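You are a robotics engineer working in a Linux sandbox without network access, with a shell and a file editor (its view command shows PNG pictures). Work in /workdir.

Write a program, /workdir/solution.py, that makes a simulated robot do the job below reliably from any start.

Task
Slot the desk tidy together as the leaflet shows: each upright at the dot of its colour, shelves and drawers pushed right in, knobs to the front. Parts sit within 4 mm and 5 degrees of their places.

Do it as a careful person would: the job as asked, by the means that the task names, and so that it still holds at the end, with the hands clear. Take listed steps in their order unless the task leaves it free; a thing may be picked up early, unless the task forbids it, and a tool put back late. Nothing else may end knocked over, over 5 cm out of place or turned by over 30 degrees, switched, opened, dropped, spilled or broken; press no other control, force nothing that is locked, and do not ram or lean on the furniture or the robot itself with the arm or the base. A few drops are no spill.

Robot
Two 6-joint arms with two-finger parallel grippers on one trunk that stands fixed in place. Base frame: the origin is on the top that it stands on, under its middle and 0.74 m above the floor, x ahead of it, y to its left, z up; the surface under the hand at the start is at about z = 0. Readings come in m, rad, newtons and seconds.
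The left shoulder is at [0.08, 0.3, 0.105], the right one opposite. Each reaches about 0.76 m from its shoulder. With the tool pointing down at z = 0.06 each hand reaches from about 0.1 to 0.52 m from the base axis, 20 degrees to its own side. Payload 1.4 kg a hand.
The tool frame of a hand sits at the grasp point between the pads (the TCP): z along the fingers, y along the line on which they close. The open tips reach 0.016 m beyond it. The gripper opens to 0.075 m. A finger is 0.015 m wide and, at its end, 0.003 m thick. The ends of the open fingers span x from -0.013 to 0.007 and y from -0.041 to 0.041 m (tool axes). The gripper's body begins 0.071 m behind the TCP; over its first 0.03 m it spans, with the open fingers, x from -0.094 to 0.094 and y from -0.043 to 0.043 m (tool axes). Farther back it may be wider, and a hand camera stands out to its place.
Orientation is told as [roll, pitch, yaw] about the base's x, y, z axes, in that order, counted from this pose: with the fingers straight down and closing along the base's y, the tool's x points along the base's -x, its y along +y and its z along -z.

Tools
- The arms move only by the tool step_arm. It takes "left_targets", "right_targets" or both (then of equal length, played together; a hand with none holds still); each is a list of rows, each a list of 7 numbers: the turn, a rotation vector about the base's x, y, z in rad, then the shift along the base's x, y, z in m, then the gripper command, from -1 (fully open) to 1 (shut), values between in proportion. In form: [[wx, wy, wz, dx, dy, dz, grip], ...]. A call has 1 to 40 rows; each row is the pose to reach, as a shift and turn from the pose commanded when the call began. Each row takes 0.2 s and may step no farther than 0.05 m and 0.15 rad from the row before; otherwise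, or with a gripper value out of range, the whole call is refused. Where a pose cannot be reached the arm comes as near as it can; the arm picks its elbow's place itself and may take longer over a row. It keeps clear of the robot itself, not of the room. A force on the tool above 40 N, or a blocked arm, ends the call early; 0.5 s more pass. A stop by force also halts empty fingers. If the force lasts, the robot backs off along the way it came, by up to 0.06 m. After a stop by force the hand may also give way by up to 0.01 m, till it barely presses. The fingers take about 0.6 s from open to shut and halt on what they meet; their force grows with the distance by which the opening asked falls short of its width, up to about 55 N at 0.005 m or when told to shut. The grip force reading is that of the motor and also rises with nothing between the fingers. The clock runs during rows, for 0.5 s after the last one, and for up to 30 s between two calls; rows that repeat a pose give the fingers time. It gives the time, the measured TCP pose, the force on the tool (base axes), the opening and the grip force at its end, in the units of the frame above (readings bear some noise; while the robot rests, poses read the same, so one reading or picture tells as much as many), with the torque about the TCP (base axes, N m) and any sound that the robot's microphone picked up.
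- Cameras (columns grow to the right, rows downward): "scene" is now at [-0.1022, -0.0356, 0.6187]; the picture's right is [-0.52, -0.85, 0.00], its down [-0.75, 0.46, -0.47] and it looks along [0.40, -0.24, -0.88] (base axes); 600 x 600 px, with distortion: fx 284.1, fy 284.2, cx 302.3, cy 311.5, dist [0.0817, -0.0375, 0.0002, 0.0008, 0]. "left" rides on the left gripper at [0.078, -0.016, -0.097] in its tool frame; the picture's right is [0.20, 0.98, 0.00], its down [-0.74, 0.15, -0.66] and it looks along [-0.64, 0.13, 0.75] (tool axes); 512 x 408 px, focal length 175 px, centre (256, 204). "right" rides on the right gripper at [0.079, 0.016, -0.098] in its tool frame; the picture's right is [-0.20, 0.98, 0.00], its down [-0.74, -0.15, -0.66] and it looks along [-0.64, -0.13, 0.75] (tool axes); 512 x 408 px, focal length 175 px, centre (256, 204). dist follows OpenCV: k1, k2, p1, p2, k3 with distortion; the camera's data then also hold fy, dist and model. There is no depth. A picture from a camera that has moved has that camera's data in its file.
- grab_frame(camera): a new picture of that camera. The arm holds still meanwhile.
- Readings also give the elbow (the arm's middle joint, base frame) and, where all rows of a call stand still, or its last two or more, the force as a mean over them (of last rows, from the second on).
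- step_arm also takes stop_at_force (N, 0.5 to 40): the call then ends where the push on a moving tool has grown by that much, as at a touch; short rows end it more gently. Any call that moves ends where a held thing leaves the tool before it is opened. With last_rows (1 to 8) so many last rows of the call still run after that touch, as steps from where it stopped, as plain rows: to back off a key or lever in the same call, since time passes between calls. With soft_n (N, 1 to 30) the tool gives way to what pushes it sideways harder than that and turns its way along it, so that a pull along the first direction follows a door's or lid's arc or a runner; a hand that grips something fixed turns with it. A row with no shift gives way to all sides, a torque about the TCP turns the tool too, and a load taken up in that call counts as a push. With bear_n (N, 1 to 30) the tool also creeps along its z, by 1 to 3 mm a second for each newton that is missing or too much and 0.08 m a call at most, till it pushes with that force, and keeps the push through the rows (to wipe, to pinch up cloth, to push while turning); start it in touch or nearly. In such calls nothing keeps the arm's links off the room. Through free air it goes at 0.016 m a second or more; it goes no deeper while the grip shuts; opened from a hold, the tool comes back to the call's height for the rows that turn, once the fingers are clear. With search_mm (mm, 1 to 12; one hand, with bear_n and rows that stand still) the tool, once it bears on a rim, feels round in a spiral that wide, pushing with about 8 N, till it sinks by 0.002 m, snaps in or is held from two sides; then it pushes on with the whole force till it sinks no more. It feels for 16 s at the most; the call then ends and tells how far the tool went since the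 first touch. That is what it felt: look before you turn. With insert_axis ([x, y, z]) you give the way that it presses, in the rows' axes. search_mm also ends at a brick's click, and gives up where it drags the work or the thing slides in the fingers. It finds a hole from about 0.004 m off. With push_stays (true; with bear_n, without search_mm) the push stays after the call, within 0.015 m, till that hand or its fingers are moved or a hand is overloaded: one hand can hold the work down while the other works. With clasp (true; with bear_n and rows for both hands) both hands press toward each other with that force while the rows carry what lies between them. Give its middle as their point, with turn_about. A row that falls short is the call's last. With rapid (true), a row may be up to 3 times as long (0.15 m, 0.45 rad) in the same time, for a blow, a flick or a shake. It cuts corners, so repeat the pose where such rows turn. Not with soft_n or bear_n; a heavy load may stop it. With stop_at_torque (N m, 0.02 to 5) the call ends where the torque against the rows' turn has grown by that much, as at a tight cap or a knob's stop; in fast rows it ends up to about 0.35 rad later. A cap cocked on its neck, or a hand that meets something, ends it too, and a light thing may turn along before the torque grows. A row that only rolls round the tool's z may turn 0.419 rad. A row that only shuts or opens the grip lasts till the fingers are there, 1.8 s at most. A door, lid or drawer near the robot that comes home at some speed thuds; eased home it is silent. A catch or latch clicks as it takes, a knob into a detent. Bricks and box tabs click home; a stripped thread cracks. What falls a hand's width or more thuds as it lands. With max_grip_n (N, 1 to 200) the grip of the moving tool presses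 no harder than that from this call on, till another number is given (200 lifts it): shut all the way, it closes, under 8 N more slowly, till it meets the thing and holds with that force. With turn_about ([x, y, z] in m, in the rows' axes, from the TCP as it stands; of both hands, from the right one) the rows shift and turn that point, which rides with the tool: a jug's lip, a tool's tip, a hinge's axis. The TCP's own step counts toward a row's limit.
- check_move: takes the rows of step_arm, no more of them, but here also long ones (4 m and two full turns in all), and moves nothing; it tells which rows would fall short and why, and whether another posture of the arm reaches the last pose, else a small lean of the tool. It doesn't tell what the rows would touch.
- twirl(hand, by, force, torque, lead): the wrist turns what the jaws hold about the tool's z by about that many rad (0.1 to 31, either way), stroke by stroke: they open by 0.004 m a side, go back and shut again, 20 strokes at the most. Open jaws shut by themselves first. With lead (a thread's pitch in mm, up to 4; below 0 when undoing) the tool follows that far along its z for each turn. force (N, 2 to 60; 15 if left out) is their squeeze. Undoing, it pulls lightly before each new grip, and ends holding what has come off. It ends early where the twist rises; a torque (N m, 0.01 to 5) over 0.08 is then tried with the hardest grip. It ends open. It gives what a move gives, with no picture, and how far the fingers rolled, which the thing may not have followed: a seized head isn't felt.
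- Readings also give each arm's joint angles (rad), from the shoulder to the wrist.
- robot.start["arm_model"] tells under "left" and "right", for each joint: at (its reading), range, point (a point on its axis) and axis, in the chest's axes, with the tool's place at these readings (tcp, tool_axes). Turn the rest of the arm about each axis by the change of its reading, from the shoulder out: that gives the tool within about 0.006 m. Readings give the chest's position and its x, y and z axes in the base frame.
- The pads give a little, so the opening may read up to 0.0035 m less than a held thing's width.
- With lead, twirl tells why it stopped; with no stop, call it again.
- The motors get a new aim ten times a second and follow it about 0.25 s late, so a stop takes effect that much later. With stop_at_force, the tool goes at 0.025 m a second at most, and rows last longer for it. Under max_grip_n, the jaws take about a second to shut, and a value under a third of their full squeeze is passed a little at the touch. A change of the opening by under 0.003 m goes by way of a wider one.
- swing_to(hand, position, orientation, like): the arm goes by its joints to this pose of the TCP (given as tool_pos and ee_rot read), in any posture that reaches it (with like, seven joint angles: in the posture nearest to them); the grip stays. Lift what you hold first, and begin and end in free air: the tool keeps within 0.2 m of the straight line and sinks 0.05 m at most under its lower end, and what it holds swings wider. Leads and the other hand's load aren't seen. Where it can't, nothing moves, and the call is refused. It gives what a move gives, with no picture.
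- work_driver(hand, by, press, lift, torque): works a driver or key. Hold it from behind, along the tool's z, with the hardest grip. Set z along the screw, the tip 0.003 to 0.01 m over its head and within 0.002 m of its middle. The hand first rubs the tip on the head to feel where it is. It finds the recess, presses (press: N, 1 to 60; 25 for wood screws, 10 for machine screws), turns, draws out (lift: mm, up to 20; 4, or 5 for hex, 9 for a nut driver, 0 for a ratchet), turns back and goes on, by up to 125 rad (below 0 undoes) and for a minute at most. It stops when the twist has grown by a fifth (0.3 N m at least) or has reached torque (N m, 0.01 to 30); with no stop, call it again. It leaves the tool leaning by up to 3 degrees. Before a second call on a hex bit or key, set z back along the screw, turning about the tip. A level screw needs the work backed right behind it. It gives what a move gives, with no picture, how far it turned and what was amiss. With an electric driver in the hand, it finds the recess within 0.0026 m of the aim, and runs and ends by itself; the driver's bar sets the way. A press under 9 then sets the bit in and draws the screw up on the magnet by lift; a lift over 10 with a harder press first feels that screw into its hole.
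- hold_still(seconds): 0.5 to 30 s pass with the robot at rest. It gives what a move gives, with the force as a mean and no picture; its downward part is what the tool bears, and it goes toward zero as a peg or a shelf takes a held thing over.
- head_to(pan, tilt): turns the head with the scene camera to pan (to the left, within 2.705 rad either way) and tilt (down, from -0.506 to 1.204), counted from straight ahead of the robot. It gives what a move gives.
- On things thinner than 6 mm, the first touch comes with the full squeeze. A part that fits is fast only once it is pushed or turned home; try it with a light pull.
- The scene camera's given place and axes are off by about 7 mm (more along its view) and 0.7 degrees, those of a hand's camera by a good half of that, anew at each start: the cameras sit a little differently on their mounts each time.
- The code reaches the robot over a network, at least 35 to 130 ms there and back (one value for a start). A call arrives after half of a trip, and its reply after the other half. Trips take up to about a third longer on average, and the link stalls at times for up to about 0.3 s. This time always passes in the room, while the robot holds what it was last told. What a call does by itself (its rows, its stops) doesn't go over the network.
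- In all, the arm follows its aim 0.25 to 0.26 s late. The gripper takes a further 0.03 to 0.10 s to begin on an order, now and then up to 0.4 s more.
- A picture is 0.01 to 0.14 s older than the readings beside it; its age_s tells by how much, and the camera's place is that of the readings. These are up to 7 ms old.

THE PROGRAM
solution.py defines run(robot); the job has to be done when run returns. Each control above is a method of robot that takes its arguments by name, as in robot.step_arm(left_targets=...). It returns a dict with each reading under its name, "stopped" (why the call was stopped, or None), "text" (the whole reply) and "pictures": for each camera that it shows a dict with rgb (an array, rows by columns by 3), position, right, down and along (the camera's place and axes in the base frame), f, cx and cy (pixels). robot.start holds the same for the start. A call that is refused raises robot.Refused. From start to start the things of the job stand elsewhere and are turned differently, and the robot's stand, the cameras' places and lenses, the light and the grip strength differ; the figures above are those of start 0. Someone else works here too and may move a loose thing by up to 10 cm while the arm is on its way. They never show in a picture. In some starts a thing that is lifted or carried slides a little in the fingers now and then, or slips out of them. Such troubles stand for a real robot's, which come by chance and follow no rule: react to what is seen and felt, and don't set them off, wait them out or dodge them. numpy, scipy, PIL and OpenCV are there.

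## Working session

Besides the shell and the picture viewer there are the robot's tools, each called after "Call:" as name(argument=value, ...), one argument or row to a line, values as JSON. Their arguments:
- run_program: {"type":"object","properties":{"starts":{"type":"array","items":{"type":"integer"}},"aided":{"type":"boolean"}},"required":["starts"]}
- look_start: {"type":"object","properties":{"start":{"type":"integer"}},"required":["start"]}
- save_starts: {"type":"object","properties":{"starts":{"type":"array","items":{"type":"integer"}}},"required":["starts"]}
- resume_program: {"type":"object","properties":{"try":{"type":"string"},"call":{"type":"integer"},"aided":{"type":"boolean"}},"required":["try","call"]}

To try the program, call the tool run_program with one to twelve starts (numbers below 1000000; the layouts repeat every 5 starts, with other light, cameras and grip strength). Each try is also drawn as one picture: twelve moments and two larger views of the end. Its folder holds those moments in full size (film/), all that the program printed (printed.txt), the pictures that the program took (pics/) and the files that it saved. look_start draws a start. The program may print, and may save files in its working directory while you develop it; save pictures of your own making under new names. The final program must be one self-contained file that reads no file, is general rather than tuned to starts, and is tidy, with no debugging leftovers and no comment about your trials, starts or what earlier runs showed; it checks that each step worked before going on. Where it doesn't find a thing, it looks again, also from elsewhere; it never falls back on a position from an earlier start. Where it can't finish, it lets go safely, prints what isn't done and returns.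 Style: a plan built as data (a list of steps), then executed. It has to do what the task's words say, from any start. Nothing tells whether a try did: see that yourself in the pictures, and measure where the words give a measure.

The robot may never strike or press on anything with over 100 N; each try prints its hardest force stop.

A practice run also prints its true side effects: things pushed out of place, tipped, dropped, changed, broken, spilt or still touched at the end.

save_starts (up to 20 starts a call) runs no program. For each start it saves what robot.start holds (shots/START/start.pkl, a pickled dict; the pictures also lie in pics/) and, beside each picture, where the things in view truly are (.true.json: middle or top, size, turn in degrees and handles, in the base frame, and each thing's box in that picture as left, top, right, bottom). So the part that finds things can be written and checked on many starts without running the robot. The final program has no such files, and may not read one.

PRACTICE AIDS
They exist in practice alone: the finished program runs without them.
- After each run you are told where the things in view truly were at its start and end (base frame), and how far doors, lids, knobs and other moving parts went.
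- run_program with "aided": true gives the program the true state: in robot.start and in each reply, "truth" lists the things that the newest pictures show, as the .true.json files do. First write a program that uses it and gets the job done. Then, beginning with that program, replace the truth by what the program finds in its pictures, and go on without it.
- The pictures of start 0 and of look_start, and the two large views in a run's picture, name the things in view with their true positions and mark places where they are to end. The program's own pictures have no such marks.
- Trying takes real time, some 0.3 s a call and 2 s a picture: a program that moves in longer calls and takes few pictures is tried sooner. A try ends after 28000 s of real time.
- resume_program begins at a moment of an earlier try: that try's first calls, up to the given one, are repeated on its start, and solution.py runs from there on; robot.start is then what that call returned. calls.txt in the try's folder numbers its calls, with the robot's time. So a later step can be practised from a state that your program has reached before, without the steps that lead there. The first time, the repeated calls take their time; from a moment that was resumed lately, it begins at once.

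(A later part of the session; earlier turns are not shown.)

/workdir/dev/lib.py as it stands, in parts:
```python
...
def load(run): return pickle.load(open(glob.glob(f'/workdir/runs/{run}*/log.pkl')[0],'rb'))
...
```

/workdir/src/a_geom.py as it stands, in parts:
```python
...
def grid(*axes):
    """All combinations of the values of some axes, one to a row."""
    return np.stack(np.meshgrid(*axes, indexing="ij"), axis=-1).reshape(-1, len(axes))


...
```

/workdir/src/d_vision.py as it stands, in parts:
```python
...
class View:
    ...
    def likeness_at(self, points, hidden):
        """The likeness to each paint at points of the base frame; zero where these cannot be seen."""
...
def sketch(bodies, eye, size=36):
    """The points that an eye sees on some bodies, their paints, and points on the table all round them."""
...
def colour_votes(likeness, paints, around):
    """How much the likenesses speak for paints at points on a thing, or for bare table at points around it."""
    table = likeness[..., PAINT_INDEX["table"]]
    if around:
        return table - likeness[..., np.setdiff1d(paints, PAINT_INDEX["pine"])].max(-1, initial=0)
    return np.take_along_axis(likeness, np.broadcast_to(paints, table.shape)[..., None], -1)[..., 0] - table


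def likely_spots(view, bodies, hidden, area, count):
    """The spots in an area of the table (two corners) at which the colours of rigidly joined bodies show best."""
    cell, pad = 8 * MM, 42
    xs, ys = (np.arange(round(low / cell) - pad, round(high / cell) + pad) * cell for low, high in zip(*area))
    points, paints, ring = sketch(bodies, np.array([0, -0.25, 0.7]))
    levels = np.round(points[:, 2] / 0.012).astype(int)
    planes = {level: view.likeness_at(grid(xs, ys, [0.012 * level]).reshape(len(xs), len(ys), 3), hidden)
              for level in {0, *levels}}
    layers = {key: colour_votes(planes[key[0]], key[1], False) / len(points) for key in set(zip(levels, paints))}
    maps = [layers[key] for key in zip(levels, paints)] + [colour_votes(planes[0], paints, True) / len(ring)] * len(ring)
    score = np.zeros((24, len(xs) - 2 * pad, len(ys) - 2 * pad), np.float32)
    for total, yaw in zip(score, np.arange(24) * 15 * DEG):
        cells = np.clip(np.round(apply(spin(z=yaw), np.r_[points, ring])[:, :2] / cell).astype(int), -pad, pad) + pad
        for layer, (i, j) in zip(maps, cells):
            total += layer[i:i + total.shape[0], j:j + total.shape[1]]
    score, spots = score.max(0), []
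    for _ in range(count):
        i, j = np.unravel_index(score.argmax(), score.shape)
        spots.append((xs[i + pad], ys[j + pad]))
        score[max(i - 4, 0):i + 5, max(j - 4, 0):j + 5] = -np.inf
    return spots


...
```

```bash
cd /workdir && cat dev/stub.py dev/lib.py dev/m17.py dev/m18.py dev/e2.py dev/p1.py
```

```text
"""kinematic stand-in: python3 stub.py START"""
import sys,pickle,time
g={'STUB':1}
exec(compile(open('/workdir/solution.py').read(),'/workdir/solution.py','exec'),g); globals().update(g)
BAND=np.array([6,15,15,14,12,12])*1e-3
class Robot:
    class Refused(Exception): pass
    def __init__(s,n):
        s.start=pickle.load(open(f'/workdir/shots/{n}/start.pkl','rb')); s.r=dict(s.start); s.t=0
        s.pose={h:frame(Rotation.from_euler('xyz',s.r[h+'_ee_rot']).as_matrix()@TOOL_DOWN,s.r[h+'_tool_pos']) for h in HANDS}
        s.q={h:Linkage(h).joints(s.pose[h]) for h in HANDS}
        s.mount={h:inverse(s.pose[h])@View(s.start['pictures'][h]).read for h in HANDS}
        s.thick={h:0 for h in HANDS}; s.looks=0; s.calls=0
    def step_arm(s,**k):
        s.calls+=1
        for h in HANDS:
            if h+'_targets' not in k: continue
            rows=np.array(k[h+'_targets']); assert len(rows)<=40 and np.isfinite(rows).all()
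            P=s.pose[h]; prev=P
            for r in rows:
                Q=frame(turn(r[:3])@P[:3,:3],P[:3,3]+r[3:6]); d=pose_twist(inverse(prev)@Q); prev=Q
                assert norm(d[:3])<=.05 and norm(d[3:])<=.15,d
                c=Linkage(h).joints(Q); assert np.isfinite(c).all(); s.q[h]=np.clip(s.q[h],c-BAND,c+BAND)
            s.pose[h]=Q; Q=Linkage(h).pose(s.q[h]); s.t+=.2*len(rows)+.6
            w=(1-r[6])/2*.075
            if w==0 and s.r[h+'_opening']>0.012:
                s.thick[h]=0
                for t in B[0].known():
                    y=np.linspace(-.036,.036,145); ins=t.shape.hull.distance(apply(inverse(t.pose)@Q,np.c_[0*y,y,0*y+.004]))<0.0002
                    if ins[72]: s.thick[h]=ins.sum()*.0005-.0007
            s.r.update({h+'_tool_pos':Q[:3,3].tolist(),h+'_ee_rot':Rotation.from_matrix(Q[:3,:3]@TOOL_DOWN).as_euler('xyz').tolist(),h+'_opening':w if w else s.thick[h],'t':s.t})
        return dict(s.r)
    def grab_frame(s,camera):
        s.looks+=1
        p=dict(s.start['pictures'][camera])
        if camera!='scene':
            C=Linkage(camera).pose(s.q[camera])@s.mount[camera]; p.update(position=C[:3,3],right=C[:3,0],down=C[:3,1],along=C[:3,2])
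        return {'pictures':{camera:p}}
    def __getattr__(s,k): return lambda **kw: dict(s.r)
class FakeFit(Fit):
    def __init__(s,view,bodies,twists,others=(),reach=10):
        s.amounts=np.zeros(twists.shape[1]); s.motion=np.eye(4); s.quality=.9; s.count=300; s.doubt=twists@twists.T*1e-2
g['Fit']=FakeFit
N=int(sys.argv[1]); B=[]
rng=np.random.default_rng(int(sys.argv[2]) if len(sys.argv)>2 else 0); DY=float(sys.argv[3]) if len(sys.argv)>3 else 0
def locate(self,view,root,area):
    B[:]=[self]; x,y,w=LAYOUTS[root.name][N%5]; e=rng.normal(size=3)*(len(sys.argv)>2)
    return on_table(x+e[0]*.006,y+DY+e[1]*.006,(w+e[2]*6)*DEG)@shift(y=0.006*('drawer' in root.name)),0.9
Bench.locate=locate
def sort_uprights(b,v):
    for c,x in (('green',-57),('red',-19),('blue',19),('yellow',57)): b.things[c+' upright'].seat=at(x)
    return True
g['sort_uprights']=sort_uprights; g['keep']=lambda *a:None; g['save_log']=lambda:None
t=time.time(); r=Robot(N); g['run'](r); print('cpu',time.time()-t,'sim',r.t,'looks',r.looks,'calls',r.calls)
import glob,pickle,sys,time
for f in sorted(glob.glob('/workdir/src/[a-y]_*.py')): exec(compile(open(f).read(),f,'exec'))
np.set_printoptions(precision=3,suppress=True,linewidth=170)
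def load(run): return pickle.load(open(glob.glob(f'/workdir/runs/{run}*/log.pkl')[0],'rb'))
def draw(view,bodies,others=(),s=3,box=None,rot=True,pad=15,gain=1.0):
    o=Outline(view,bodies,others,2)
    im=np.clip(view.rgb[...,::-1]*gain,0,255).astype(np.uint8)
    if box is None:
        box=[0,0,*view.size] if not o.count else [*np.maximum(o.pixels.min(0)-pad,0).astype(int),*np.minimum(o.pixels.max(0)+pad,view.size).astype(int)]
    c=cv2.resize(im[box[1]:box[3],box[0]:box[2]],None,fx=s,fy=s,interpolation=cv2.INTER_CUBIC)
    if o.count:
        m,_=o.support(np.zeros(o.count),0.8)
        for p,k in zip(o.pixels,m):
            q=((p-box[:2]+0.5)*s-0.5)*8
            cv2.circle(c,(int(q[0]),int(q[1])),8,(0,255,0) if k>0.4 else (0,0,255),-1,cv2.LINE_AA,3)
    return c[::-1,::-1].copy() if rot else c
def show(ims,cols=2,out='/workdir/v/a.png',maxw=1600):
    h=max(i.shape[0] for i in ims); w=max(i.shape[1] for i in ims)
    ims=[cv2.copyMakeBorder(i,0,h-i.shape[0],0,w-i.shape[1],0) for i in ims]
    while len(ims)%cols: ims.append(np.zeros_like(ims[0]))
    im=np.vstack([np.hstack(ims[i:i+cols]) for i in range(0,len(ims),cols)])
    k=min(1,maxw/im.shape[1],maxw/im.shape[0])
    if k<1: im=cv2.resize(im,None,fx=k,fy=k,interpolation=cv2.INTER_AREA)
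    cv2.imwrite(out,im)
def tw(T): t=pose_twist(T); return np.round(np.r_[t[:3]/MM,t[3:]/DEG],2)
exec(open('/workdir/dev/prelude.py').read())
class FakeRobot: start=pickle.load(open('/workdir/shots/3/start.pkl','rb'))
_b=None
def shapes():
    global _b
    if _b is None: _b={k:t.shape for k,t in Bench(FakeRobot).things.items()}
    return _b
def entry(e):
    v=View.__new__(View); v.rgb=e['rgb'].astype(np.float32)
    for k in ('focal','centre','dist','read','pose'): setattr(v,k,e[k].copy())
    v.size=np.array(v.rgb.shape[1::-1]); v.blind=np.unpackbits(e['blind']).reshape(v.rgb.shape[:2]).astype(bool)
    S=shapes()
    return v,[(S[n],p) for n,p in e['bodies'] if n],[(S[n],p) for n,p in e['others'] if n]
import json
def picture(path):
    p=json.load(open(path[:-4]+'.json')); p['rgb']=cv2.imread(path)[...,::-1].copy(); return p
def bench(n):
    b=Bench(FakeRobot); set_layout(b,n); return b
exec(open('/workdir/dev/lib.py').read())
L=[]
def debug(*a): L.append(a)
for n in map(int,sys.argv[1:]):
    log=load(f'014_start{n}'); true=bench(n%5); b=Bench(FakeRobot)
    v,_,_=entry([e for e in log if e['tag']=='scene'][0]); print('start',n)
    for name in STANDING:
        root=b.things[name]; t=time.time(); L.clear()
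        P,q=b.locate(v,root,TABLE); d=tw(inverse(true.things[name].pose)@P)
        if q>LIKELY: root.seat=P
        print(f'  {name:14s} q{q:.2f} {np.hypot(*d[:2]):4.0f}mm {d[5]:4.0f}',round(time.time()-t,1),[(l[1],l[2],int(l[4][5])) for l in L[:-1]])
    seen=set()
    for e in log:
        if e['tag']!='sight' or id(e['rgb']) in seen: continue
        seen.add(id(e['rgb'])); v,_,_=entry(e); name=e['bodies'][0][0]; root=true.things[name]; L.clear(); t=time.time()
        P,q=true.locate(v,root,true.nearby(root)+.05); d=tw(inverse(root.pose)@P)
        print(f'  hand {name:14s} q{q:.2f} {np.hypot(*d[:2]):4.0f}mm {d[5]:4.0f}',round(time.time()-t,1),[(l[1],l[2],int(l[4][5])) for l in L[:-1]])
exec(open('/workdir/dev/lib.py').read())
ims=[]
for n in (0,6,2,3,4):
    e=[e for e in load(f'014_start{n}') if e['tag']=='scene'][0]; v,_,_=entry(e); b=bench(n%5)
    im=draw(v,[t.body for t in b.known()],s=1,box=[0,0,600,600],rot=False)
    c,_=cv2.findContours(v.blind.astype(np.uint8),cv2.RETR_LIST,cv2.CHAIN_APPROX_NONE); cv2.drawContours(im,c,-1,(0,255,255),1)
    ims.append(im[20:500])
show(ims,3,maxw=1800)
def pick(b, a, part, G, top, width):
    root = part.root
    a.set_fingers(max(width, 0.06))
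    rise = top - G[2, 3] + 0.016
    q = a.link.joints(a.link.eased(part.pose @ shift(z=rise + 0.025) @ G)); print('leeway', leeway(q)); b.travel(a, q)
    seen = b.sight(a, a.look(), root, (10, 3), 24)
    if seen is None: seen = b.sight(a, a.look(), root, (40, 6), 60)
    if seen is None: raise Trouble('not seen')
    seat = inverse(root.pose) @ part.pose
    a.set_fingers(width)
    a.settle(a.link.eased(seen @ seat @ shift(z=rise + 0.005) @ G))
    seen = b.sight(a, a.look(), root)
    a.settle(a.link.eased(seen @ seat @ shift(z=rise + 0.005) @ G))
    a.glide(seen @ seat @ G, 0.004)
    a.set_fingers(0.0)
    seen = b.sight(a, a.look(), root)
    err = pose_twist(inverse(a.pose) @ seen @ seat @ G)
    print('grasp err', tw(twist_pose(err)), 'opening', a.opening, a.force)
    part.put(a, twist_pose(err * (1, 0, 1, 0, 1, 0)) @ inverse(G))
    up = a.pose.copy(); up[2, 3] += 0.03
    a.glide(a.link.eased(up), 0.003)
    print('lifted', a.force, tw(inverse(up) @ a.pose), a.reply['stopped'])
Z = np.array([0, 0, 1.0])
def attempts(b, a, part, slot, tab, u, v, thick, length, sigma):
    base = b.things['base']
    u, v, tab = np.array(u, float), np.array(v, float), np.array(tab) * MM
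    def tool(home, du=0, dv=0, dz=0, tau=0, sig=0, yaw=0, pivot=None):
        p = tab if pivot is None else pivot
        return home @ shift(*(p + (du * u + dv * v + dz * Z) * MM)) @ spin(*(tau * cross(Z, u) + sig * cross(Z, v) + yaw * cross(u, v)) * DEG) @ shift(*-p) @ inverse(part.seat)
    def rel(home):
        t = pose_twist(shift(*-tab) @ inverse(home) @ part.pose @ shift(*tab))
        return np.r_[np.array([t[:3] @ u, t[:3] @ v, t[2]]) / MM, np.array([t[3:] @ cross(Z, u), t[3:] @ cross(Z, v), t[3:] @ cross(u, v)]) / DEG]
    def say(tag, home):
        F = home[:3, :3].T @ a.force
        print('   ', tag, rel(home), 'F', np.array([F @ u, F @ v, F[2]]), a.reply['stopped'] or '', a.reply['t'])
    b.travel(a, a.link.joints(a.link.eased(tool(base.pose @ slot, dz=32))))
    view = a.look(); b.sight(a, view, base, (10, 3), 24); keep('held', view, [part.body], [t.body for t in b.known() if t is not part])
    cases = [('s', 0, 0, 0), ('s', 2, 2, 0), ('s', -2, -2, 0.7), ('o', 0, 0, 0), ('o', 2, 2, 0), ('o', -2, -2, 0), ('o', 2, -2, 1), ('o', -2, 2, -1), ('o', 0, 0, 0)]
    for n, (kind, eu, ev, ey) in enumerate(cases):
        a.glide(a.link.eased(tool(base.pose @ slot, dz=24), 0.02), 0.004)
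        view = a.look(); seen = b.sight(a, view, base)
        if seen is None: raise Trouble('base lost')
        true = seen @ slot
        home = tool(true, eu, ev, 0, yaw=ey) @ part.seat
        print('== case', part.name, kind, eu, ev, ey)
        if kind == 's':
            a.settle(a.link.eased(tool(home, dz=18), 0.02)); say('hover', true)
            r = b.robot.step_arm(**{a.hand + '_targets': [[0, 0, 0, 0, 0, 0, 1]] * 3}, bear_n=10, search_mm=5, insert_axis=[0, 0, -1])
            a.take(r); trace(a); print(r['text'][:r['text'].find('left_tool')][:500]); say('search', true)
            r = b.robot.step_arm(**{a.hand + '_targets': [[0, 0, 0, 0, 0, 0, 1]] * 3}); a.take(r); trace(a); say('still', true)
            a.aim, a.droop, a.way = a.reading, np.zeros(6), np.zeros(6)
        else:
            low = tab + (u * thick / 2 + v * length / 2) * MM
            T = lambda du, dv, dz, tau, sig, yaw: tool(home, du, dv, dz, tau, sig, yaw, low)
            R = home[:3, :3]
            def press(rows):
                a.follow([a.pressing(T(*p), apply(T(*p) @ part.seat, at), R @ (f[0] * u + f[1] * v - f[2] * Z)) for p, at, f in rows])
            ramp = lambda first, last, k: [tuple(np.array(x) + (np.array(y) - x) * s for x, y in zip(first, last)) for s in np.linspace(0, 1, k + 1)[1:]]
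            a.settle(T(-3.5, -3, 18, 4, sigma, 1)); say('hover', true)
            s0 = ((-3.5, -3, 18, 4, sigma, 1), low, (0, 0, 0)); s1 = ((-3.5, -3, 13.5, 4, sigma, 1), low, (0, 0, 3))
            press(ramp(s0, s1, 6)); say('touch', true)
            s2 = ((1, 1, 12, 4, sigma, 1), low, (1.8, 1.2, 2.5))
            press(ramp(s1, s2, 8)); say('slide', true)
            s3 = ((1, 1, 11, 3, 0, 0), tab, (1.5, 1.2, 3.5))
            press(ramp(s2, s3, 6)); say('level', true)
            s4 = ((0, 0, 6, 0, 0, 0), tab, (0.7, 0.7, 4))
            rows = ramp(s3, s4, 12)
            press([(p + (0, 0, 0, 0, 0, 1.2 * np.sin(k * np.pi / 3)), at, f) for k, (p, at, f) in enumerate(rows)]); say('wiggle', true)
            press(ramp(s4, ((0, 0, 0, 0, 0, 0), tab, (0, 0, 6)), 6)); say('home', true)
        if n == len(cases) - 1 or n == 0:
            view = a.look(); keep('held', view, [part.body], [t.body for t in b.known() if t is not part])
        if n < len(cases) - 1:
            a.glide(shift(z=0.018) @ a.pose, 0.003); say('out', true)
    part.put(base, slot)
    a.set_fingers(0.03)
    a.glide(a.link.eased(shift(z=0.05) @ a.pose), 0.006)
def run(robot):
    b = Bench(robot); n = which_layout(robot); set_layout(b, n); T = b.things; base = T['base']
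    print('layout', n, str(robot.start.get('truth'))[:200])
    try:
        for h, a in b.arms.items(): print(h, a.find_fingers(View(robot.start['pictures'][h])), tw(inverse(a.given_mount) @ a.mount))
        b.travel(b.arms['right'], PARKED)
        a = b.arms['left']
        pick(b, a, base, grip_pose((0, -3, 24), 90, 0), 0.02, 0.069)
        goal = on_table(0.31, 0.05, -90 * DEG)
        a.glide(shift(z=0.015) @ goal @ inverse(base.seat))
        a.glide(shift(z=-0.002) @ goal @ inverse(base.seat), 0.003); print('down', a.force, tw(base.pose))
        base.put(None, goal)
        a.set_fingers(0.069)
        a.glide(shift(z=0.05) @ a.pose, 0.004)
        b.sight(a, a.look(), base)
        pick(b, a, T['back board'], grip_pose((0, 0, 100), 0, 8), .124, .022)
        attempts(b, a, T['back board'], shift(y=BOARD_Y * MM), (0, 0, 6), (0, 1, 0), (-1, 0, 0), 6, 160, 2)
        b.travel(a, PARKED)
        a = b.arms['right']
        pick(b, a, T['blue upright'], grip_pose((0, -12, 118), 90, 25), .148, .024)
        attempts(b, a, T['blue upright'], shift(SLOT_X['blue'] * MM), (0, -3, 6), (-1, 0, 0), (0, -1, 0), 9, 66, 3)
        b.travel(a, PARKED)
    except Trouble as e:
        print('TROUBLE', e, [a.reply['text'][:300] for a in b.arms.values()])
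    finally:
        save_log()
exec(open('/workdir/dev/lib.py').read())
b=Bench(FakeRobot); T=b.things
sym=lambda rows:[grip_pose((x*(1 if f==0 else -1),0,z),f,l) for f in (0,180) for x,z,l in rows]
GR={'board':sym([(-45,108,l) for l in (0,12,25,38)]),
 'upright':[grip_pose((0,y,z),90,l) for y,z,l in ((-8,124,0),(-8,122,12),(-12,118,25),(-15,115,37),(-20,110,50),(-25,105,62))]+[grip_pose((0,8,126),-90,l) for l in (0,15,30)],
 'rail':sym([(-60,30,l) for l in (0,15,30,45,55)]),
 'panel':sym(((-22,68,0),(-10,60,15),(0,56,25),(0,56,35))),
 'shelf':[grip_pose((0,-36,z),90,l) for z,l in ((6,5),(6,15),(6,25))],
 'drawer':[grip_pose((0,-34,z),90,l) for z,l in ((22,5),(22,15),(22,25))]}
S=lambda x=0,y=0,z=0: shift(x*MM,y*MM,z*MM)
steps=[('back board','board',[S(y=45.3),S(y=45.3,z=22)])]
steps+=[(c+' upright','upright',[S(x),S(x,z=22)]) for c,x in SLOT_X.items()]
steps+=[('panda rail','rail',[S(0,25,120),S(0,25,156)]),('lemon panel','panel',[S(0,-39.3,45),S(0,-39.3,132)])]
for n,x,z in ((1,-66.5,57.8),(2,66.5,57.8),(3,66.5,102.3)): steps+=[(f'shelf {n}','shelf',[S(x,-103,z),S(x,-60,z)])]
for n,x,z in (('pink',-66.5,20),('mint',66.5,20),('purple',66.5,63.5)): steps+=[(f'{n} drawer','drawer',[S(x,-103,z),S(x,-60,z)])]
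X=np.arange(.22,.46,.01); Y=np.arange(-.45,.3,.01); W=np.arange(-130,-20,7.5)
xs,ys,ws=np.meshgrid(X,Y,W,indexing='ij')
B=np.zeros(xs.shape+(4,4)); B[...,:3,:3]=about(2,ws*DEG); B[...,0,3]=xs; B[...,1,3]=ys; B[...,3,3]=1
def room(a,P):
    q=a.link.joints(P); lw=leeway(q); pl=a.link.unfold(np.nan_to_num(q))[1]
    pts=np.concatenate([pl[...,2:,:],(pl[...,1:2,:]+pl[...,2:3,:])/2,(P@a.mount)[...,None,:3,3]],axis=-2)
    d=np.hypot(pts[...,0]+0.22*np.maximum(pts[...,2]-.05,0),pts[...,1])-np.array([.085,.085,.085,.067])
    return np.minimum(lw,d.min(-1)*4)
foot=np.array([(x,y,10) for x in np.linspace(-111,111,9) for y in np.linspace(-58,58,5)]+[(x,y,10) for x in (-92,-66,-41,41,66,92) for y in (-80,-105,-130,-155)])*MM
for n in range(5):
    set_layout(b,n); per=[]
    P=np.einsum('...ij,kj->...ki',B[...,:3,:3],foot)+B[...,None,:3,3]
    gap=np.min([t.shape.hull.distance(apply(inverse(t.pose),P)).min(-1) for t in b.known() if t.carrier is None and t.name!='base'],axis=0)
    for name,kind,poses in steps:
        best=np.full(xs.shape,-1.)
        for h in HANDS:
            a=b.arms[h]
            for G in GR[kind]:
                pk=min(room(a,T[name].pose@S(z=dz)@G) for dz in (0,22))
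                if pk<0.03: continue
                best=np.maximum(best,np.minimum(pk+0.1,np.min([room(a,B@(p@G)) for p in poses],axis=0)))
        per.append(best)
    per=np.array(per); m=np.where(gap>0.015,per.min(0),-1)
    print('layout',n,LAYOUTS['base'][n],'per-step best',per.reshape(len(per),-1).max(1).round(2))
    for k in range(1,len(W),1):
        mm=m[:,:,k]; i,j=np.unravel_index(mm.argmax(),mm.shape)
        if mm.max()>0: print('  yaw',W[k],'best',mm.max().round(2),xs[i,j,k].round(2),ys[i,j,k].round(2),'n>0.1',(mm>0.1).sum(),per[:,i,j,k].round(2))
```

```bash
cd /workdir/dev && python3 m18.py && time python3 m17.py 0 3 4 2>&1 | cut -c1-170
```

```text
start 0
  base           q0.88    7mm    0 1.0 [(0.7, 0.88, -96), (0.64, 0.64, 84), (0.57, 0.87, -84), (0.53, 0.11, -60)]
  long holder    q0.75    6mm    0 0.9 [(0.63, 0.75, -96), (0.62, 0.75, -84), (0.51, 0.73, -108), (0.5, 0.19, -120)]
  short holder   q0.10  256mm   41 1.3 [(0.29, 0.1, -48), (0.29, 0.1, -60), (0.28, 0.11, -72), (0.26, 0.1, -156)]
  shelf rest     q0.89    6mm    0 0.7 [(0.68, 0.89, -60), (0.67, 0.89, -72), (0.63, 0.88, 120), (0.62, 0.88, 108)]
  pink drawer    q0.32  681mm   52 0.6 [(0.3, 0.32, -72), (0.29, 0.18, -84), (0.29, 0.31, -60), (0.28, 0.13, -96)]
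  mint drawer    q0.32  835mm   55 0.6 [(0.3, 0.32, -72), (0.29, 0.18, -84), (0.29, 0.32, -60), (0.28, 0.16, -96)]
  purple drawer  q0.31  831mm   20 0.6 [(0.3, 0.31, -72), (0.29, 0.17, -84), (0.29, 0.31, -60), (0.28, 0.15, -96)]
  leaflet        q0.10  105mm  -24 0.8 [(0.37, 0.1, -108), (0.36, 0.08, -96), (0.35, 0.12, -96), (0.34, 0.12, -84)]
  hand shelf rest     q0.91    3mm   -3 0.8 [(0.66, 0.91, -72), (0.61, 0.91, -60), (0.6, 0.91, 108), (0.56, 0.91, 120)]
  hand long holder    q0.85    1mm   -3 0.9 [(0.66, 0.85, -96), (0.56, 0.85, -96), (0.49, 0.6, -108), (0.48, 0.85, -84)]
  hand base           q0.96    7mm   -2 1.2 [(0.84, 0.96, -96), (0.76, 0.71, 84), (0.64, 0.95, -108), (0.61, 0.48, -96)]
  hand short holder   q0.12   62mm   90 1.7 [(0.37, 0.11, 24), (0.34, 0.12, 0), (0.33, 0.09, -156), (0.32, 0.11, 168)]
  hand pink drawer    q0.90    3mm   -1 0.8 [(0.71, 0.9, -120), (0.65, 0.87, 60), (0.62, 0.9, -108), (0.59, 0.87, 72)]
  hand purple drawer  q0.92    5mm   -1 0.8 [(0.58, 0.92, -84), (0.57, 0.7, -72), (0.51, 0.92, -96), (0.51, 0.92, 84)]
  hand purple drawer  q0.87    3mm   -1 0.8 [(0.48, 0.87, -84), (0.47, 0.61, -96), (0.45, 0.17, -60), (0.42, 0.47, -108)]
  hand purple drawer  q0.70    0mm   -1 0.8 [(0.37, 0.7, -84), (0.37, 0.73, 96), (0.36, 0.43, 108), (0.35, 0.68, -96)]
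  hand mint drawer    q0.87    4mm   -1 0.8 [(0.58, 0.87, -120), (0.55, 0.4, -108), (0.53, 0.88, 60), (0.49, 0.14, -96)]
start 3
  base           q0.94    5mm   -0 1.0 [(0.74, 0.94, -96), (0.68, 0.69, 84), (0.63, 0.94, -84), (0.61, 0.94, -108)]
  long holder    q0.80    5mm   -0 0.7 [(0.65, 0.8, -84), (0.58, 0.8, -96), (0.52, 0.8, -72), (0.45, 0.21, -60)]
  short holder   q0.15  293mm  -59 1.2 [(0.32, 0.1, -144), (0.3, 0.15, -132), (0.29, 0.12, -132), (0.28, 0.13, -48)]
  shelf rest     q0.80    9mm    1 0.6 [(0.68, 0.8, -72), (0.62, 0.8, -84), (0.62, 0.81, 108), (0.56, 0.81, 96)]
  pink drawer    q0.89    4mm   -0 0.6 [(0.72, 0.89, -84), (0.69, 0.89, -84), (0.66, 0.89, -96), (0.65, 0.89, -96)]
  mint drawer    q0.92    2mm   -0 0.6 [(0.61, 0.92, -120), (0.59, 0.92, -120), (0.56, 0.9, 60), (0.55, 0.93, -132)]
  purple drawer  q0.66    4mm  178 0.6 [(0.47, 0.65, 84), (0.47, 0.66, 60), (0.47, 0.65, 72), (0.47, 0.55, -120)]
  leaflet        q0.12  119mm   44 0.8 [(0.48, 0.12, -48), (0.45, 0.1, -72), (0.43, 0.13, 132), (0.43, 0.12, -60)]
  hand shelf rest     q0.92    2mm    1 1.0 [(0.69, 0.92, -72), (0.64, 0.92, 108), (0.55, 0.92, -84), (0.5, 0.72, -72)]
  hand long holder    q0.86    5mm   -1 0.9 [(0.53, 0.49, -96), (0.48, 0.86, -84), (0.46, 0.17, -72), (0.45, 0.44, -96)]
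  hand base           q0.91    5mm    0 1.1 [(0.67, 0.91, -96), (0.6, 0.91, -84), (0.59, 0.91, -96), (0.59, 0.68, 84)]
  hand short holder   q0.45   43mm   -1 1.7 [(0.39, 0.45, -72), (0.36, 0.16, -108), (0.32, 0.22, -84), (0.32, 0.15, 24)]
  hand purple drawer  q0.89    2mm   -1 0.8 [(0.75, 0.89, -108), (0.71, 0.91, 72), (0.7, 0.89, -96), (0.7, 0.89, -108)]
  hand pink drawer    q0.90    3mm   -1 0.8 [(0.75, 0.9, -84), (0.7, 0.9, -96), (0.7, 0.9, -96), (0.67, 0.89, 96)]
  hand mint drawer    q0.89    8mm   -1 0.8 [(0.84, 0.89, -120), (0.76, 0.88, 60), (0.67, 0.89, -120), (0.65, 0.89, -108)]
start 4
  base           q0.88    8mm    1 1.0 [(0.83, 0.88, -108), (0.79, 0.62, 72), (0.74, 0.88, -120), (0.7, 0.62, 60)]
  long holder    q0.71   13mm   -0 0.7 [(0.64, 0.71, -72), (0.52, 0.71, -84), (0.51, 0.71, -60), (0.42, 0.33, -96)]
  short holder   q0.19  434mm  -64 1.2 [(0.45, 0.18, -156), (0.44, 0.18, -144), (0.43, 0.18, -60), (0.43, 0.19, -132)]
  shelf rest     q0.79   12mm   -0 0.6 [(0.5, 0.79, -96), (0.48, 0.79, -84), (0.45, 0.8, -108), (0.44, 0.79, 84)]
  pink drawer    q0.80    5mm    0 0.5 [(0.69, 0.8, -84), (0.67, 0.79, -96), (0.66, 0.76, 84), (0.59, 0.76, 96)]
  mint drawer    q0.81    5mm    1 0.5 [(0.68, 0.81, -60), (0.67, 0.81, -48), (0.63, 0.8, -72), (0.62, 0.76, 120)]
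  purple drawer  q0.72    8mm    0 0.5 [(0.64, 0.72, -72), (0.63, 0.72, -72), (0.63, 0.72, -60), (0.57, 0.76, 108)]
  leaflet        q0.74    6mm   -1 0.7 [(0.57, 0.74, -84), (0.54, 0.53, -96), (0.53, 0.69, -72), (0.52, 0.28, -108)]
  hand long holder    q0.78    5mm    1 0.8 [(0.64, 0.78, -72), (0.54, 0.39, -72), (0.51, 0.22, -60), (0.5, 0.36, -60)]
  hand shelf rest     q0.89    7mm    1 0.8 [(0.59, 0.89, -96), (0.53, 0.89, 84), (0.51, 0.78, -96), (0.51, 0.89, -108)]
  hand base           q0.92    7mm    1 1.0 [(0.79, 0.92, -108), (0.72, 0.92, -108), (0.71, 0.7, 72), (0.68, 0.92, -120)]
  hand short holder   q0.78   11mm   -0 1.5 [(0.37, 0.78, -72), (0.37, 0.19, -96), (0.35, 0.77, -60), (0.34, 0.14, -120)]
  hand purple drawer  q0.78    5mm   -0 0.6 [(0.6, 0.78, -72), (0.59, 0.77, -60), (0.57, 0.79, -72), (0.55, 0.77, -60)]
  hand pink drawer    q0.87    6mm    0 0.6 [(0.8, 0.87, -96), (0.76, 0.89, 84), (0.74, 0.87, -96), (0.72, 0.82, -108)]
  hand mint drawer    q0.89    6mm    1 0.6 [(0.71, 0.89, -60), (0.7, 0.89, -60), (0.69, 0.89, -48), (0.68, 0.88, 120)]
real	0m41.192s
user	0m53.295s
sys	0m0.232s
```

View /workdir/v/a.png

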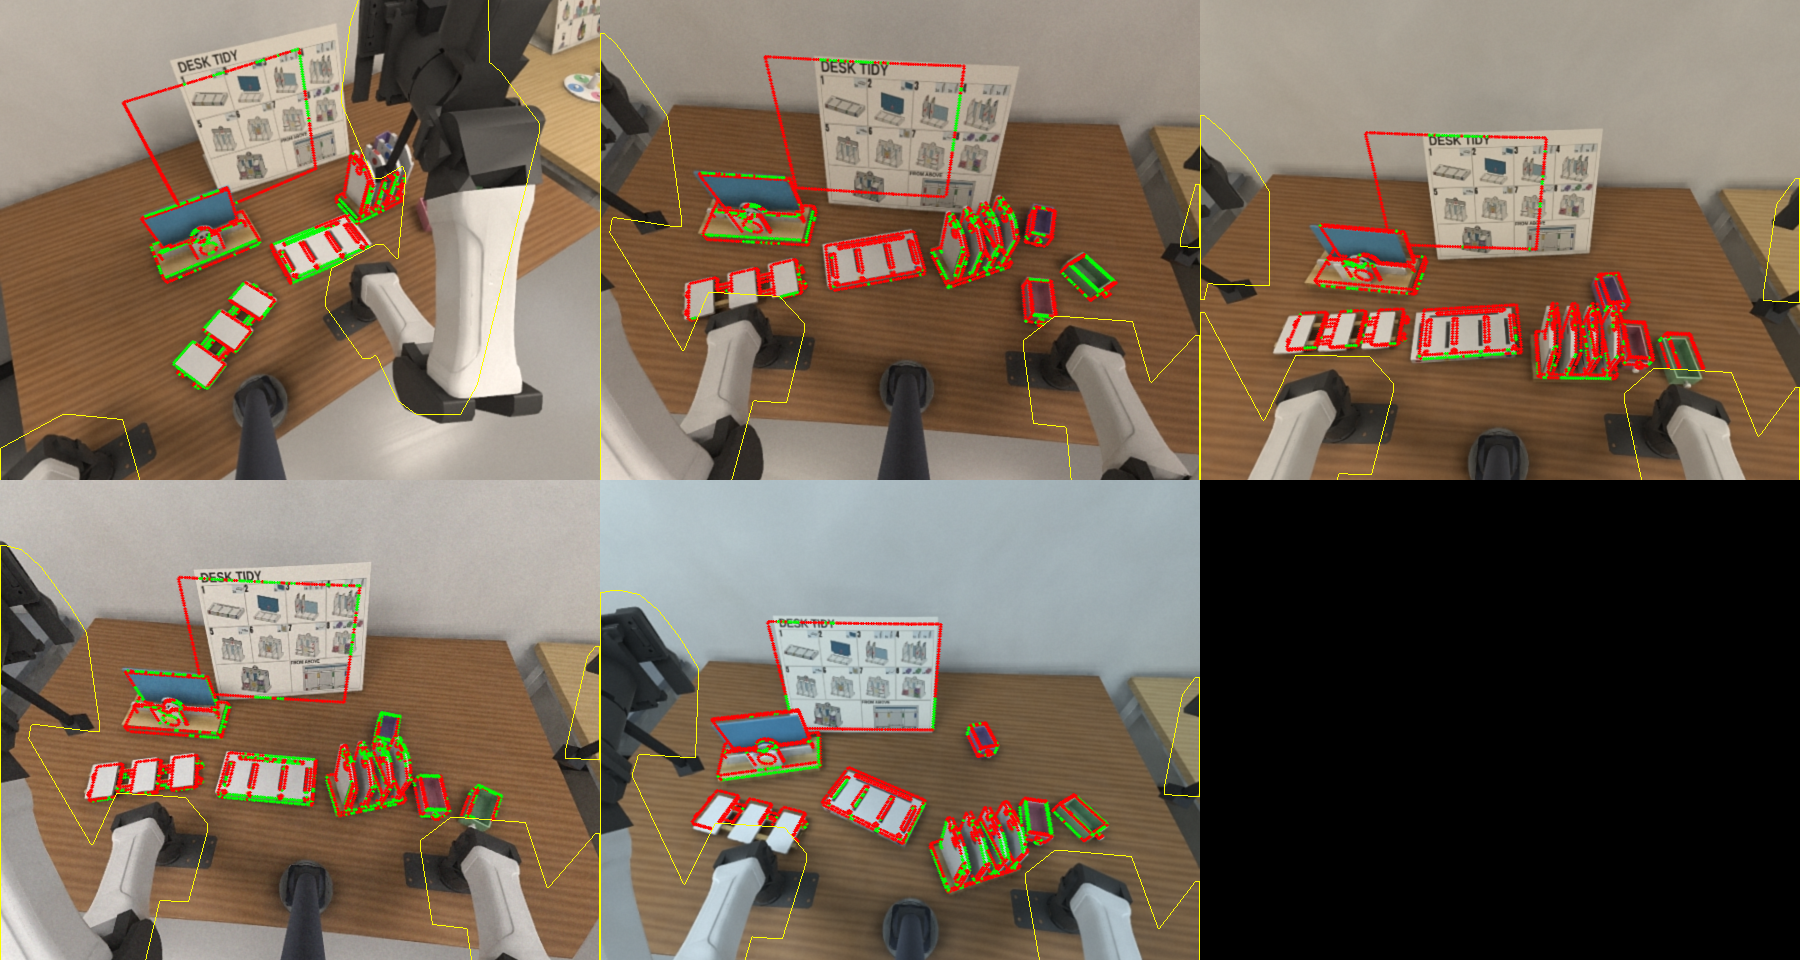

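```bash
cd /workdir && python3 - <<'E'
p='src/d_vision.py'; s=open(p).read()
old=s[s.index("    points, paints, ring = sketch(bodies, np.array([0, -0.25, 0.7]))"):s.index("    score = np.zeros((24")]
new='''    points, paints, _ = sketch(bodies, np.array([0, -0.25, 0.7]))
    ring = sketch(bodies, 5 * Z)[2]
    levels = np.round(points[:, 2] / 0.012).astype(int)
    planes = {level: view.likeness_at(grid(xs, ys, [0.012 * level]).reshape(len(xs), len(ys), 3), hidden)
              for level in {0, *levels}}
    layers = {key: colour_votes(planes[key[0]], key[1], False) / len(points) for key in set(zip(levels, paints))}
    bare = np.maximum(*(colour_votes(planes[level], paints, True) for level in (0, levels.max())))
    maps = [layers[key] for key in zip(levels, paints)] + [bare / len(ring)] * len(ring)
'''
s=s.replace(old,new); open(p,'w').write(s)
E
cd dev; time python3 m17.py 0 6 2 3 4 2>&1 | grep -E "start|short|leaflet|long" | cut -c1-170; grep -h -i -A3 "leaflet" /workdir/shots/{0,6,2,3,4}/pics/*scene*.true.json | tr -d ' \n' | cut -c1-900
```

```text
start 0
  long holder    q0.75    6mm    0 0.8 [(0.63, 0.75, -96), (0.62, 0.75, -84), (0.58, 0.74, -96), (0.52, 0.75, -108)]
  short holder   q0.10  590mm   33 1.4 [(0.36, 0.1, -60), (0.36, 0.12, 120), (0.35, 0.08, 144), (0.35, 0.11, -72)]
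  leaflet        q0.13   96mm  -29 1.0 [(0.36, 0.13, -120), (0.36, 0.14, -24), (0.35, 0.12, -60), (0.33, 0.14, 156)]
  hand long holder    q0.85    1mm   -3 1.0 [(0.68, 0.85, -96), (0.54, 0.85, -84), (0.53, 0.85, -96), (0.5, 0.21, -84)]
  hand short holder   q0.13   28mm   35 1.7 [(0.36, 0.13, -48), (0.35, 0.14, -36), (0.34, 0.11, -168), (0.33, 0.14, -60)]
start 6
  long holder    q0.80    7mm    0 0.8 [(0.67, 0.8, -84), (0.67, 0.79, -84), (0.61, 0.79, -96), (0.59, 0.8, -72)]
  short holder   q0.53    6mm    0 1.4 [(0.56, 0.53, -60), (0.51, 0.55, -48), (0.51, 0.27, 120), (0.48, 0.26, 132)]
  leaflet        q0.25  273mm  -17 0.8 [(0.43, 0.16, -120), (0.39, 0.25, -108), (0.38, 0.16, 60), (0.37, 0.12, -48)]
  hand long holder    q0.88    7mm    4 1.0 [(0.73, 0.88, -84), (0.58, 0.48, -72), (0.55, 0.41, -72), (0.53, 0.45, -72)]
  hand short holder   q0.18   34mm  -69 1.7 [(0.31, 0.14, -120), (0.3, 0.18, -132), (0.27, 0.2, -156), (0.26, 0.15, -144)]
  hand short holder   q0.77    5mm    1 1.6 [(0.51, 0.77, -60), (0.49, 0.75, -72), (0.45, 0.14, -108), (0.44, 0.14, -96)]
start 2
  long holder    q0.81   20mm    0 0.9 [(0.67, 0.81, -96), (0.66, 0.8, -96), (0.64, 0.81, -84), (0.61, 0.81, -84)]
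  short holder   q0.56   19mm    0 1.6 [(0.61, 0.56, -84), (0.52, 0.56, -96), (0.51, 0.35, -72), (0.48, 0.3, 84)]
  leaflet        q0.08  257mm   44 0.9 [(0.38, 0.08, -48), (0.37, 0.06, -36), (0.36, 0.07, -60), (0.35, 0.1, -24)]
start 3
  long holder    q0.80    5mm   -0 0.8 [(0.65, 0.8, -84), (0.62, 0.81, -96), (0.6, 0.81, -84), (0.59, 0.81, -96)]
  short holder   q0.53    5mm   -0 1.6 [(0.65, 0.53, -72), (0.64, 0.53, -60), (0.58, 0.52, -84), (0.57, 0.33, 108)]
  leaflet        q0.12  130mm   28 0.9 [(0.44, 0.12, -60), (0.43, 0.1, -72), (0.43, 0.12, -48), (0.41, 0.12, -36)]
  hand long holder    q0.86    5mm   -1 1.2 [(0.52, 0.86, -96), (0.49, 0.86, -84), (0.47, 0.86, -84), (0.46, 0.86, -96)]
  hand short holder   q0.72    8mm   -1 2.0 [(0.6, 0.72, -72), (0.45, 0.72, -84), (0.43, 0.4, -72), (0.4, 0.45, -72)]
start 4
  long holder    q0.71   12mm   -0 1.0 [(0.68, 0.71, -72), (0.66, 0.7, -72), (0.53, 0.71, -84), (0.5, 0.71, -84)]
  short holder   q0.53    7mm    0 1.6 [(0.69, 0.53, -72), (0.66, 0.51, -60), (0.58, 0.51, -48), (0.55, 0.25, 120)]
  leaflet        q0.07  544mm   -6 1.0 [(0.33, 0.07, -96), (0.31, 0.07, -96), (0.28, 0.04, -84), (0.28, 0.04, -108)]
  hand long holder    q0.78    5mm    1 1.2 [(0.64, 0.78, -72), (0.61, 0.78, -72), (0.56, 0.78, -84), (0.55, 0.78, -60)]
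  hand short holder   q0.77   11mm   -0 2.0 [(0.52, 0.77, -72), (0.52, 0.25, -84), (0.49, 0.77, -60), (0.48, 0.28, -60)]
{"time_s":0.0,"things":[{"name":"desktidybase","centre":[0.259,0.105,0.01],"size":[0.222,0.116,0.02],"yaw":-112.0,"tilt":0,"foot_top_z":[0.0,0.02],"box":[223,312,325,388]},{"name":"red-dotupright","centre":[0.136,-0.113,0.077],"size":[0.009,0.09,0.143],"yaw":-68.0,"tilt":0,"foot_top_z":[0.006,0.148],"box":[359,355,390,424]},{"name":"yellow-dotupright","centre":[0.164,-0.184,0.077],"size":[0.009,0.09,0.143],"yaw":-68.0,"tilt":0,"foot_top_z":[0.006,0.148],"box":[395,344,429,413]},{"name":"green-dotupright","centre":[0.122,-0.078,0.077],"size":[0.009,0.09,0.143],"yaw":-68.0,"tilt":0,"foot_top_z":[0.006,0.148],"box":[340,361,370,430]},{"name":"blue-dotupright","centre":[0.15,-0.148,0.077],"size":[0.009,0.09,0.143],"yaw":-68.0,"tilt":0,"foot_top_z":[0.006,0.148],"box":[377,350,410,418]},{"name":"backboard","centre":[0.42,0.413,0.065],"size":[0.202,0.006,0.118],"yaw":-75.0,"tilt":0,"foot_top_z
real	1m14.384s
user	1m33.134s
sys	0m0.603s
```

```bash
cd /workdir && python3 - <<'E'
import json,glob
for n in (0,6,2,3,4):
    seen={}
    for f in glob.glob(f'shots/{n}/pics/*.true.json'):
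        for t in json.load(open(f))['things']: seen[t['name']]=t
    print(n,[(k,v['centre'],v['size'],v['yaw']) for k,v in seen.items() if not any(w in k for w in ('upright','shelf','drawer','board','rail','panel','base'))])
E
ls runs | tail -8; sed -n 1,60p runs/013*/printed.txt | cut -c1-150
```

```text
0 []
6 []
2 []
3 []
4 [('desk tidy leaflet', [0.61, 0.181, 0.133], [0.42, 0.193, 0.265], -86.0)]
012_start3
013_start2
013_start3
014_start0
014_start2
014_start3
014_start4
014_start6
layout 2 [{'name': 'desk tidy base', 'centre': [0.248, 0.089, 0.01], 'size': [0.222, 0.116, 0.02], 'yaw': -84.0, 'tilt': 0, 'foot_top_z': [0.0, 0.02]}
left True [ 4.94 -1.69  3.94 -0.04  0.19 -0.06]
right True [ 2.84 -0.72  3.03  0.22  0.06  0.04]
travel right 2 [-1.5  -0.35  1.9   0.7   1.57  0.  ]
leeway 0.46209649645796613
travel left 3 [0.73 0.17 1.9  1.07 1.57 0.84]
sight base 0.91 693 [ 1.24 -1.06  0.75 -0.48 -0.1   2.35] [ 0.2  -0.62  0.53  0.38  0.19  0.3 ]
  offsets [ 0.13  0.04  0.03 -0.29  0.4  -0.15] seen [248.58  87.62   0.09  -0.04   0.01 -81.93]
  settle [-0.19 11.69 -3.12 -1.14 -2.19 -1.44] [-1.  1.  1. -1. -1.  1.] [ 0.12  0.56 -2.34] [ 0.25 -0.37 -0.07]
  settle [-0.26  2.4  -5.45  4.2  -0.9  -0.49] [-1.  1. -1. -1. -1. -1.] [0.33 0.49 0.67] [ 0.02 -0.08 -0.01]
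sight base 0.91 662 [-0.53  1.03 -0.21 -0.08  0.04  0.13] [ 0.17  0.1   0.09  0.12  0.21 -0.  ]
  offsets [ 0.25  0.    0.04 -0.31  0.42 -0.15] seen [249.19  87.93  -0.1   -0.02   0.04 -81.91]
  settle [-1.67 -1.96 -3.95  0.48 -1.03 -1.49] [-1.  1. -1.  1. -1. -1.] [1.09 0.78 1.38] [-0.28  0.15  0.01]
  settle [ 0.22  0.1   0.9  -2.71  0.76 -1.63] [-1. -1. -1.  1. -1. -1.] [ 0.27  0.15 -0.32] [-0.05  0.1  -0.11]
sight base 0.91 631 [ 1.05 -0.08 -0.31 -0.08  0.03  0.01] [ 0.01 -0.13  0.02  0.07  0.24 -0.21]
  offsets [ 0.22 -0.06  0.09 -0.32  0.44 -0.17] seen [249.32  87.11  -0.18  -0.03   0.05 -81.89]
grasp err [ 1.64  0.05  2.35 -0.08  0.27 -0.26] opening 0.0633 [-0.4 -1.1  5.2]
lifted [-0.6 -0.4 -5.3] [ 0.31  1.66  9.75 -0.92  0.78  0.17] None
down [ 3.2 -0.8  5.4] [311.74  47.8    0.08  -0.06   0.01 -90.16]
sight base 0.91 704 [ 1.45  1.48  1.2   0.01  0.03 -0.01] [ 0.27 -0.06  0.63  0.32 -0.51 -0.52]
  offsets [ 0.21 -0.01  0.1  -0.39  0.43 -0.2 ] seen [311.63  48.44   0.79   0.02   0.01 -90.03]
leeway 0.07191650710384723
travel left 3 [-0.1   0.39  1.19  1.46  1.44 -1.74]
sight long holder 0.69 441 [-2.11  0.1  -0.56 -0.5   0.34  2.45] [ 0.72 -0.11  0.18  1.89  0.4   0.05]
  offsets [ 0.24 -0.02  0.07 -0.48  0.29 -0.22] seen [417.27 365.25  -0.38  -0.07   0.44 -91.61]
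  settle [ -0.45  10.77 -10.23   2.74   0.27   6.79] [-1.  1.  1.  1. -1.  1.] [-0.64 -1.35 -1.43] [-0.18  0.01  0.44]
  settle [ 1.38 -4.37 -1.76  1.15  4.6  -3.47] [-1.  1. -1.  1. -1.  1.] [ 0.05 -0.19  2.21] [ 0.24 -0.29 -0.31]
  settle [-4.3  -4.22  6.42 -3.33 -2.89 -2.26] [ 1. -1. -1.  1.  1. -1.] [-1.11  0.78  0.08] [0.12 0.14 0.11]
sight long holder 0.71 434 [ 1.01 -0.39  0.06 -0.46  0.46 -0.33] [-0.22 -0.13  0.    2.22  0.12 -0.87]
  offsets [ 0.08 -0.04  0.06 -0.58  0.12 -0.3 ] seen [417.55 364.43   0.06   0.01   0.49 -91.86]
  settle [ 2.45 -1.8   1.96  4.19  2.07 -1.85] [ 1. -1.  1. -1.  1. -1.] [0.83 1.24 0.12] [-0.28 -0.08 -0.21]
  settle [ 1.85 -2.6  -4.5   1.34  1.18  7.8 ] [ 1. -1.  1.  1.  1. -1.] [ 0.72 -0.37  2.07] [ 0.3  -0.11  0.3 ]
  settle [ 0.57 -4.01  7.53 -8.58  0.05  3.52] [ 1. -1. -1.  1.  1.  1.] [ 0.11 -0.3  -0.38] [ 0.28 -0.04  0.13]
sight long holder 0.74 374 [-0.59 -0.56 -0.74 -0.58  0.43  0.28] [ 0.11 -0.04  0.19  2.16  0.58 -0.51]
  offsets [ 0.01 -0.11  0.06 -0.66 -0.05 -0.48] seen [417.82 364.84  -0.49  -0.07   0.53 -91.7 ]
grasp err [ 0.   -0.15  4.77  0.79  0.05  0.29] opening 0.0055 [-0.7 -0.8  3.7]
lifted [-0.3 -0.4 -2.4] [ 1.95 -0.96  7.52 -0.69  0.19 -0.35] None
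travel left 3 [ 0.74  0.5   1.13  1.41  1.47 -0.83]
sight base 0.91 329 [ 2.15  0.98  0.86  0.11 -0.69 -0.08] [ 0.09 -0.07  0.45 -1.9   0.92  0.11]
  offsets [ 0.02 -0.09  0.13 -0.55  0.09 -0.58] seen [312.38  47.62   0.55  -0.31  -0.43 -90.19]
sight base 0.92 336 [ 0.44 -0.15  0.64 -0.09 -0.46 -0.1 ] [-0.05 -0.    0.78 -1.15  0.8   0.33]
  offsets [ 0.05 -0.06  0.13 -0.51  0.22 -0.61] seen [312.31  47.75   0.44  -0.29  -0.2  -90.35]
== case back board s 0 0 0
  settle [  0.5  -13.89  13.4   -6.2   -3.88  -6.06] [-1. -1.  1. -1. -1. -1.] [-0.16  1.48  1.82] [ 0.13  0.42 -0.42]
  settle [ 1.73 -9.15  0.87  2.73 -0.99  2.  ] [-1. -1.  1. -1. -1. -1.] [0.43 1.38 3.14] [ 0.18  0.25 -0.02]
  settle [-3.98 -1.91 -6.43  4.98  5.22 -0.83] [ 1. -1.  1.  1. -1.  1.] [-1.39 -1.71  2.61] [ 0.38 -0.09  0.16]
    hover [-2.32 -1.9  15.61  0.35  0.09 -0.21] F [ 3.31 -1.68  0.59]  66.7
t: 79.0

    search [ 0.29  2.47  7.58 -1.   -0.61  0.5 ] F [ 0.8  -0.21  3.4 ] stopped in row 3 (left hand): it sank and bears again, or is held from two side
    still [ 0.29  2.47  7.78 -1.   -0.61  0.5 ] F [ 1.81 -1.3   1.79]  80.2
    out [-0.92  4.45 22.58 -0.83 -0.95  0.42] F [-3.22  3.   -2.69]  82.2
sight base 0.92 277 [-1.7   1.14  0.29 -0.1  -0.41  0.25] [ 0.27  0.11  0.72 -0.99  0.94  0.73]
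  offsets [ 0.16 -0.03  0.11 -0.46  0.35 -0.6 ] seen [313.25  49.63   0.2   -0.27  -0.17 -90.18]
== case back board s 2 2 0
  settle [-1.69  5.74 -4.53 -3.21  8.26 -1.08] [-1. -1.  1. -1. -1. -1.] [-0.45 -2.77 -0.85] [ 0.41 -0.28  0.02]
  settle [-0.17  0.8   0.74 -4.58  6.41  2.49] [-1.  1. -1. -1.  1. -1.] [-0.28 -1.37 -0.38] [ 0.37 -0.16  0.13]
  settle [-0.45  2.6  -1.28  3.88 -1.    1.24] [-1.  1. -1. -1.  1.  1.] [-0.51  0.52 -0.57] [-0.26 -0.15  0.13]
    hover [ 2.99  1.31 18.64 -0.27  0.15 -0.09] F [-2.8   0.89  0.3 ]  86.3
t: 101.6
```

```bash
cd /workdir && grep -E "^==|hover|touch|slide|level|wiggle|home" runs/013_start2/printed.txt | awk '/^==/{o=($5=="o"||$4=="o")} o' | cut -c1-110 | sed -n '1,21p;43,70p'
```

```text
== case back board o 0 0 0
    hover [-2.34 -2.62 22.04  3.78  1.87  0.59] F [-3.19  1.05  1.8 ]  133.7
    touch [-0.89 -5.78 19.21  3.97  2.69  0.93] F [ 0.47 -1.23  6.8 ]  135.7
    slide [ 3.22 -3.24 10.74  4.56  2.29  0.67] F [-2.31 -0.77  1.1 ]  138.0
    level [ 1.64 -2.99  8.29  3.81  0.77  0.46] F [ 0.39 -0.42  5.7 ]  140.0
    wiggle [ 0.37 -3.32  6.79  0.64  1.    0.15] F [ 2.79 -0.37  7.8 ]  143.2
    home [-1.04 -4.49  5.79  0.75  1.18  0.19] F [ 2.1   0.82 15.  ]  145.1
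== case back board o 2 2 0
    hover [ 0.63 -0.4  17.74  4.36  1.78  1.01] F [ 3.86 -2.27  1.2 ]  151.6
    touch [-0.66 -3.47 12.45  4.36  2.16  0.42] F [ 3.26 -2.16  2.4 ]  153.6
    slide [ 9.77  3.5  14.22  3.46  2.24  0.68] F [-4.86  1.99 -3.3 ]  155.9
    level [ 7.18  9.07 10.69  2.45 -0.76  0.2 ] F [-1.91 -0.47 -0.8 ]  157.9
    wiggle [ 6.59  7.36  3.62 -0.73 -1.03 -0.04] F [ 3.93 -4.17  2.7 ]  161.1
    home [ 5.82  3.19 -1.7  -0.74 -0.62  0.08] F [ 3.55 -2.87  7.4 ]  163.1
== case back board o -2 -2 0
    hover [-3.64 -2.89 17.57  4.24  1.57  1.03] F [-4.55  3.38 -3.09]  169.6
    touch [-3.74 -9.02 16.89  4.11  2.36  0.61] F [ 0.1  -0.11  3.5 ]  171.6
    slide [ 6.26 -2.67 16.83  3.15  2.16  1.07] F [-4.69  0.67 -0.3 ]  173.9
    level [ 3.17  3.14 11.74  2.43 -0.68  0.29] F [-1.02 -1.39  2.8 ]  175.9
    wiggle [ 2.29  2.13 -0.56  0.05 -1.1   0.01] F [ 3.37 -1.96  2.99]  179.0
    home [ 0.49  1.27 -1.98  0.16 -0.93  0.22] F [ 3.18 -1.67  9.39]  181.0
```

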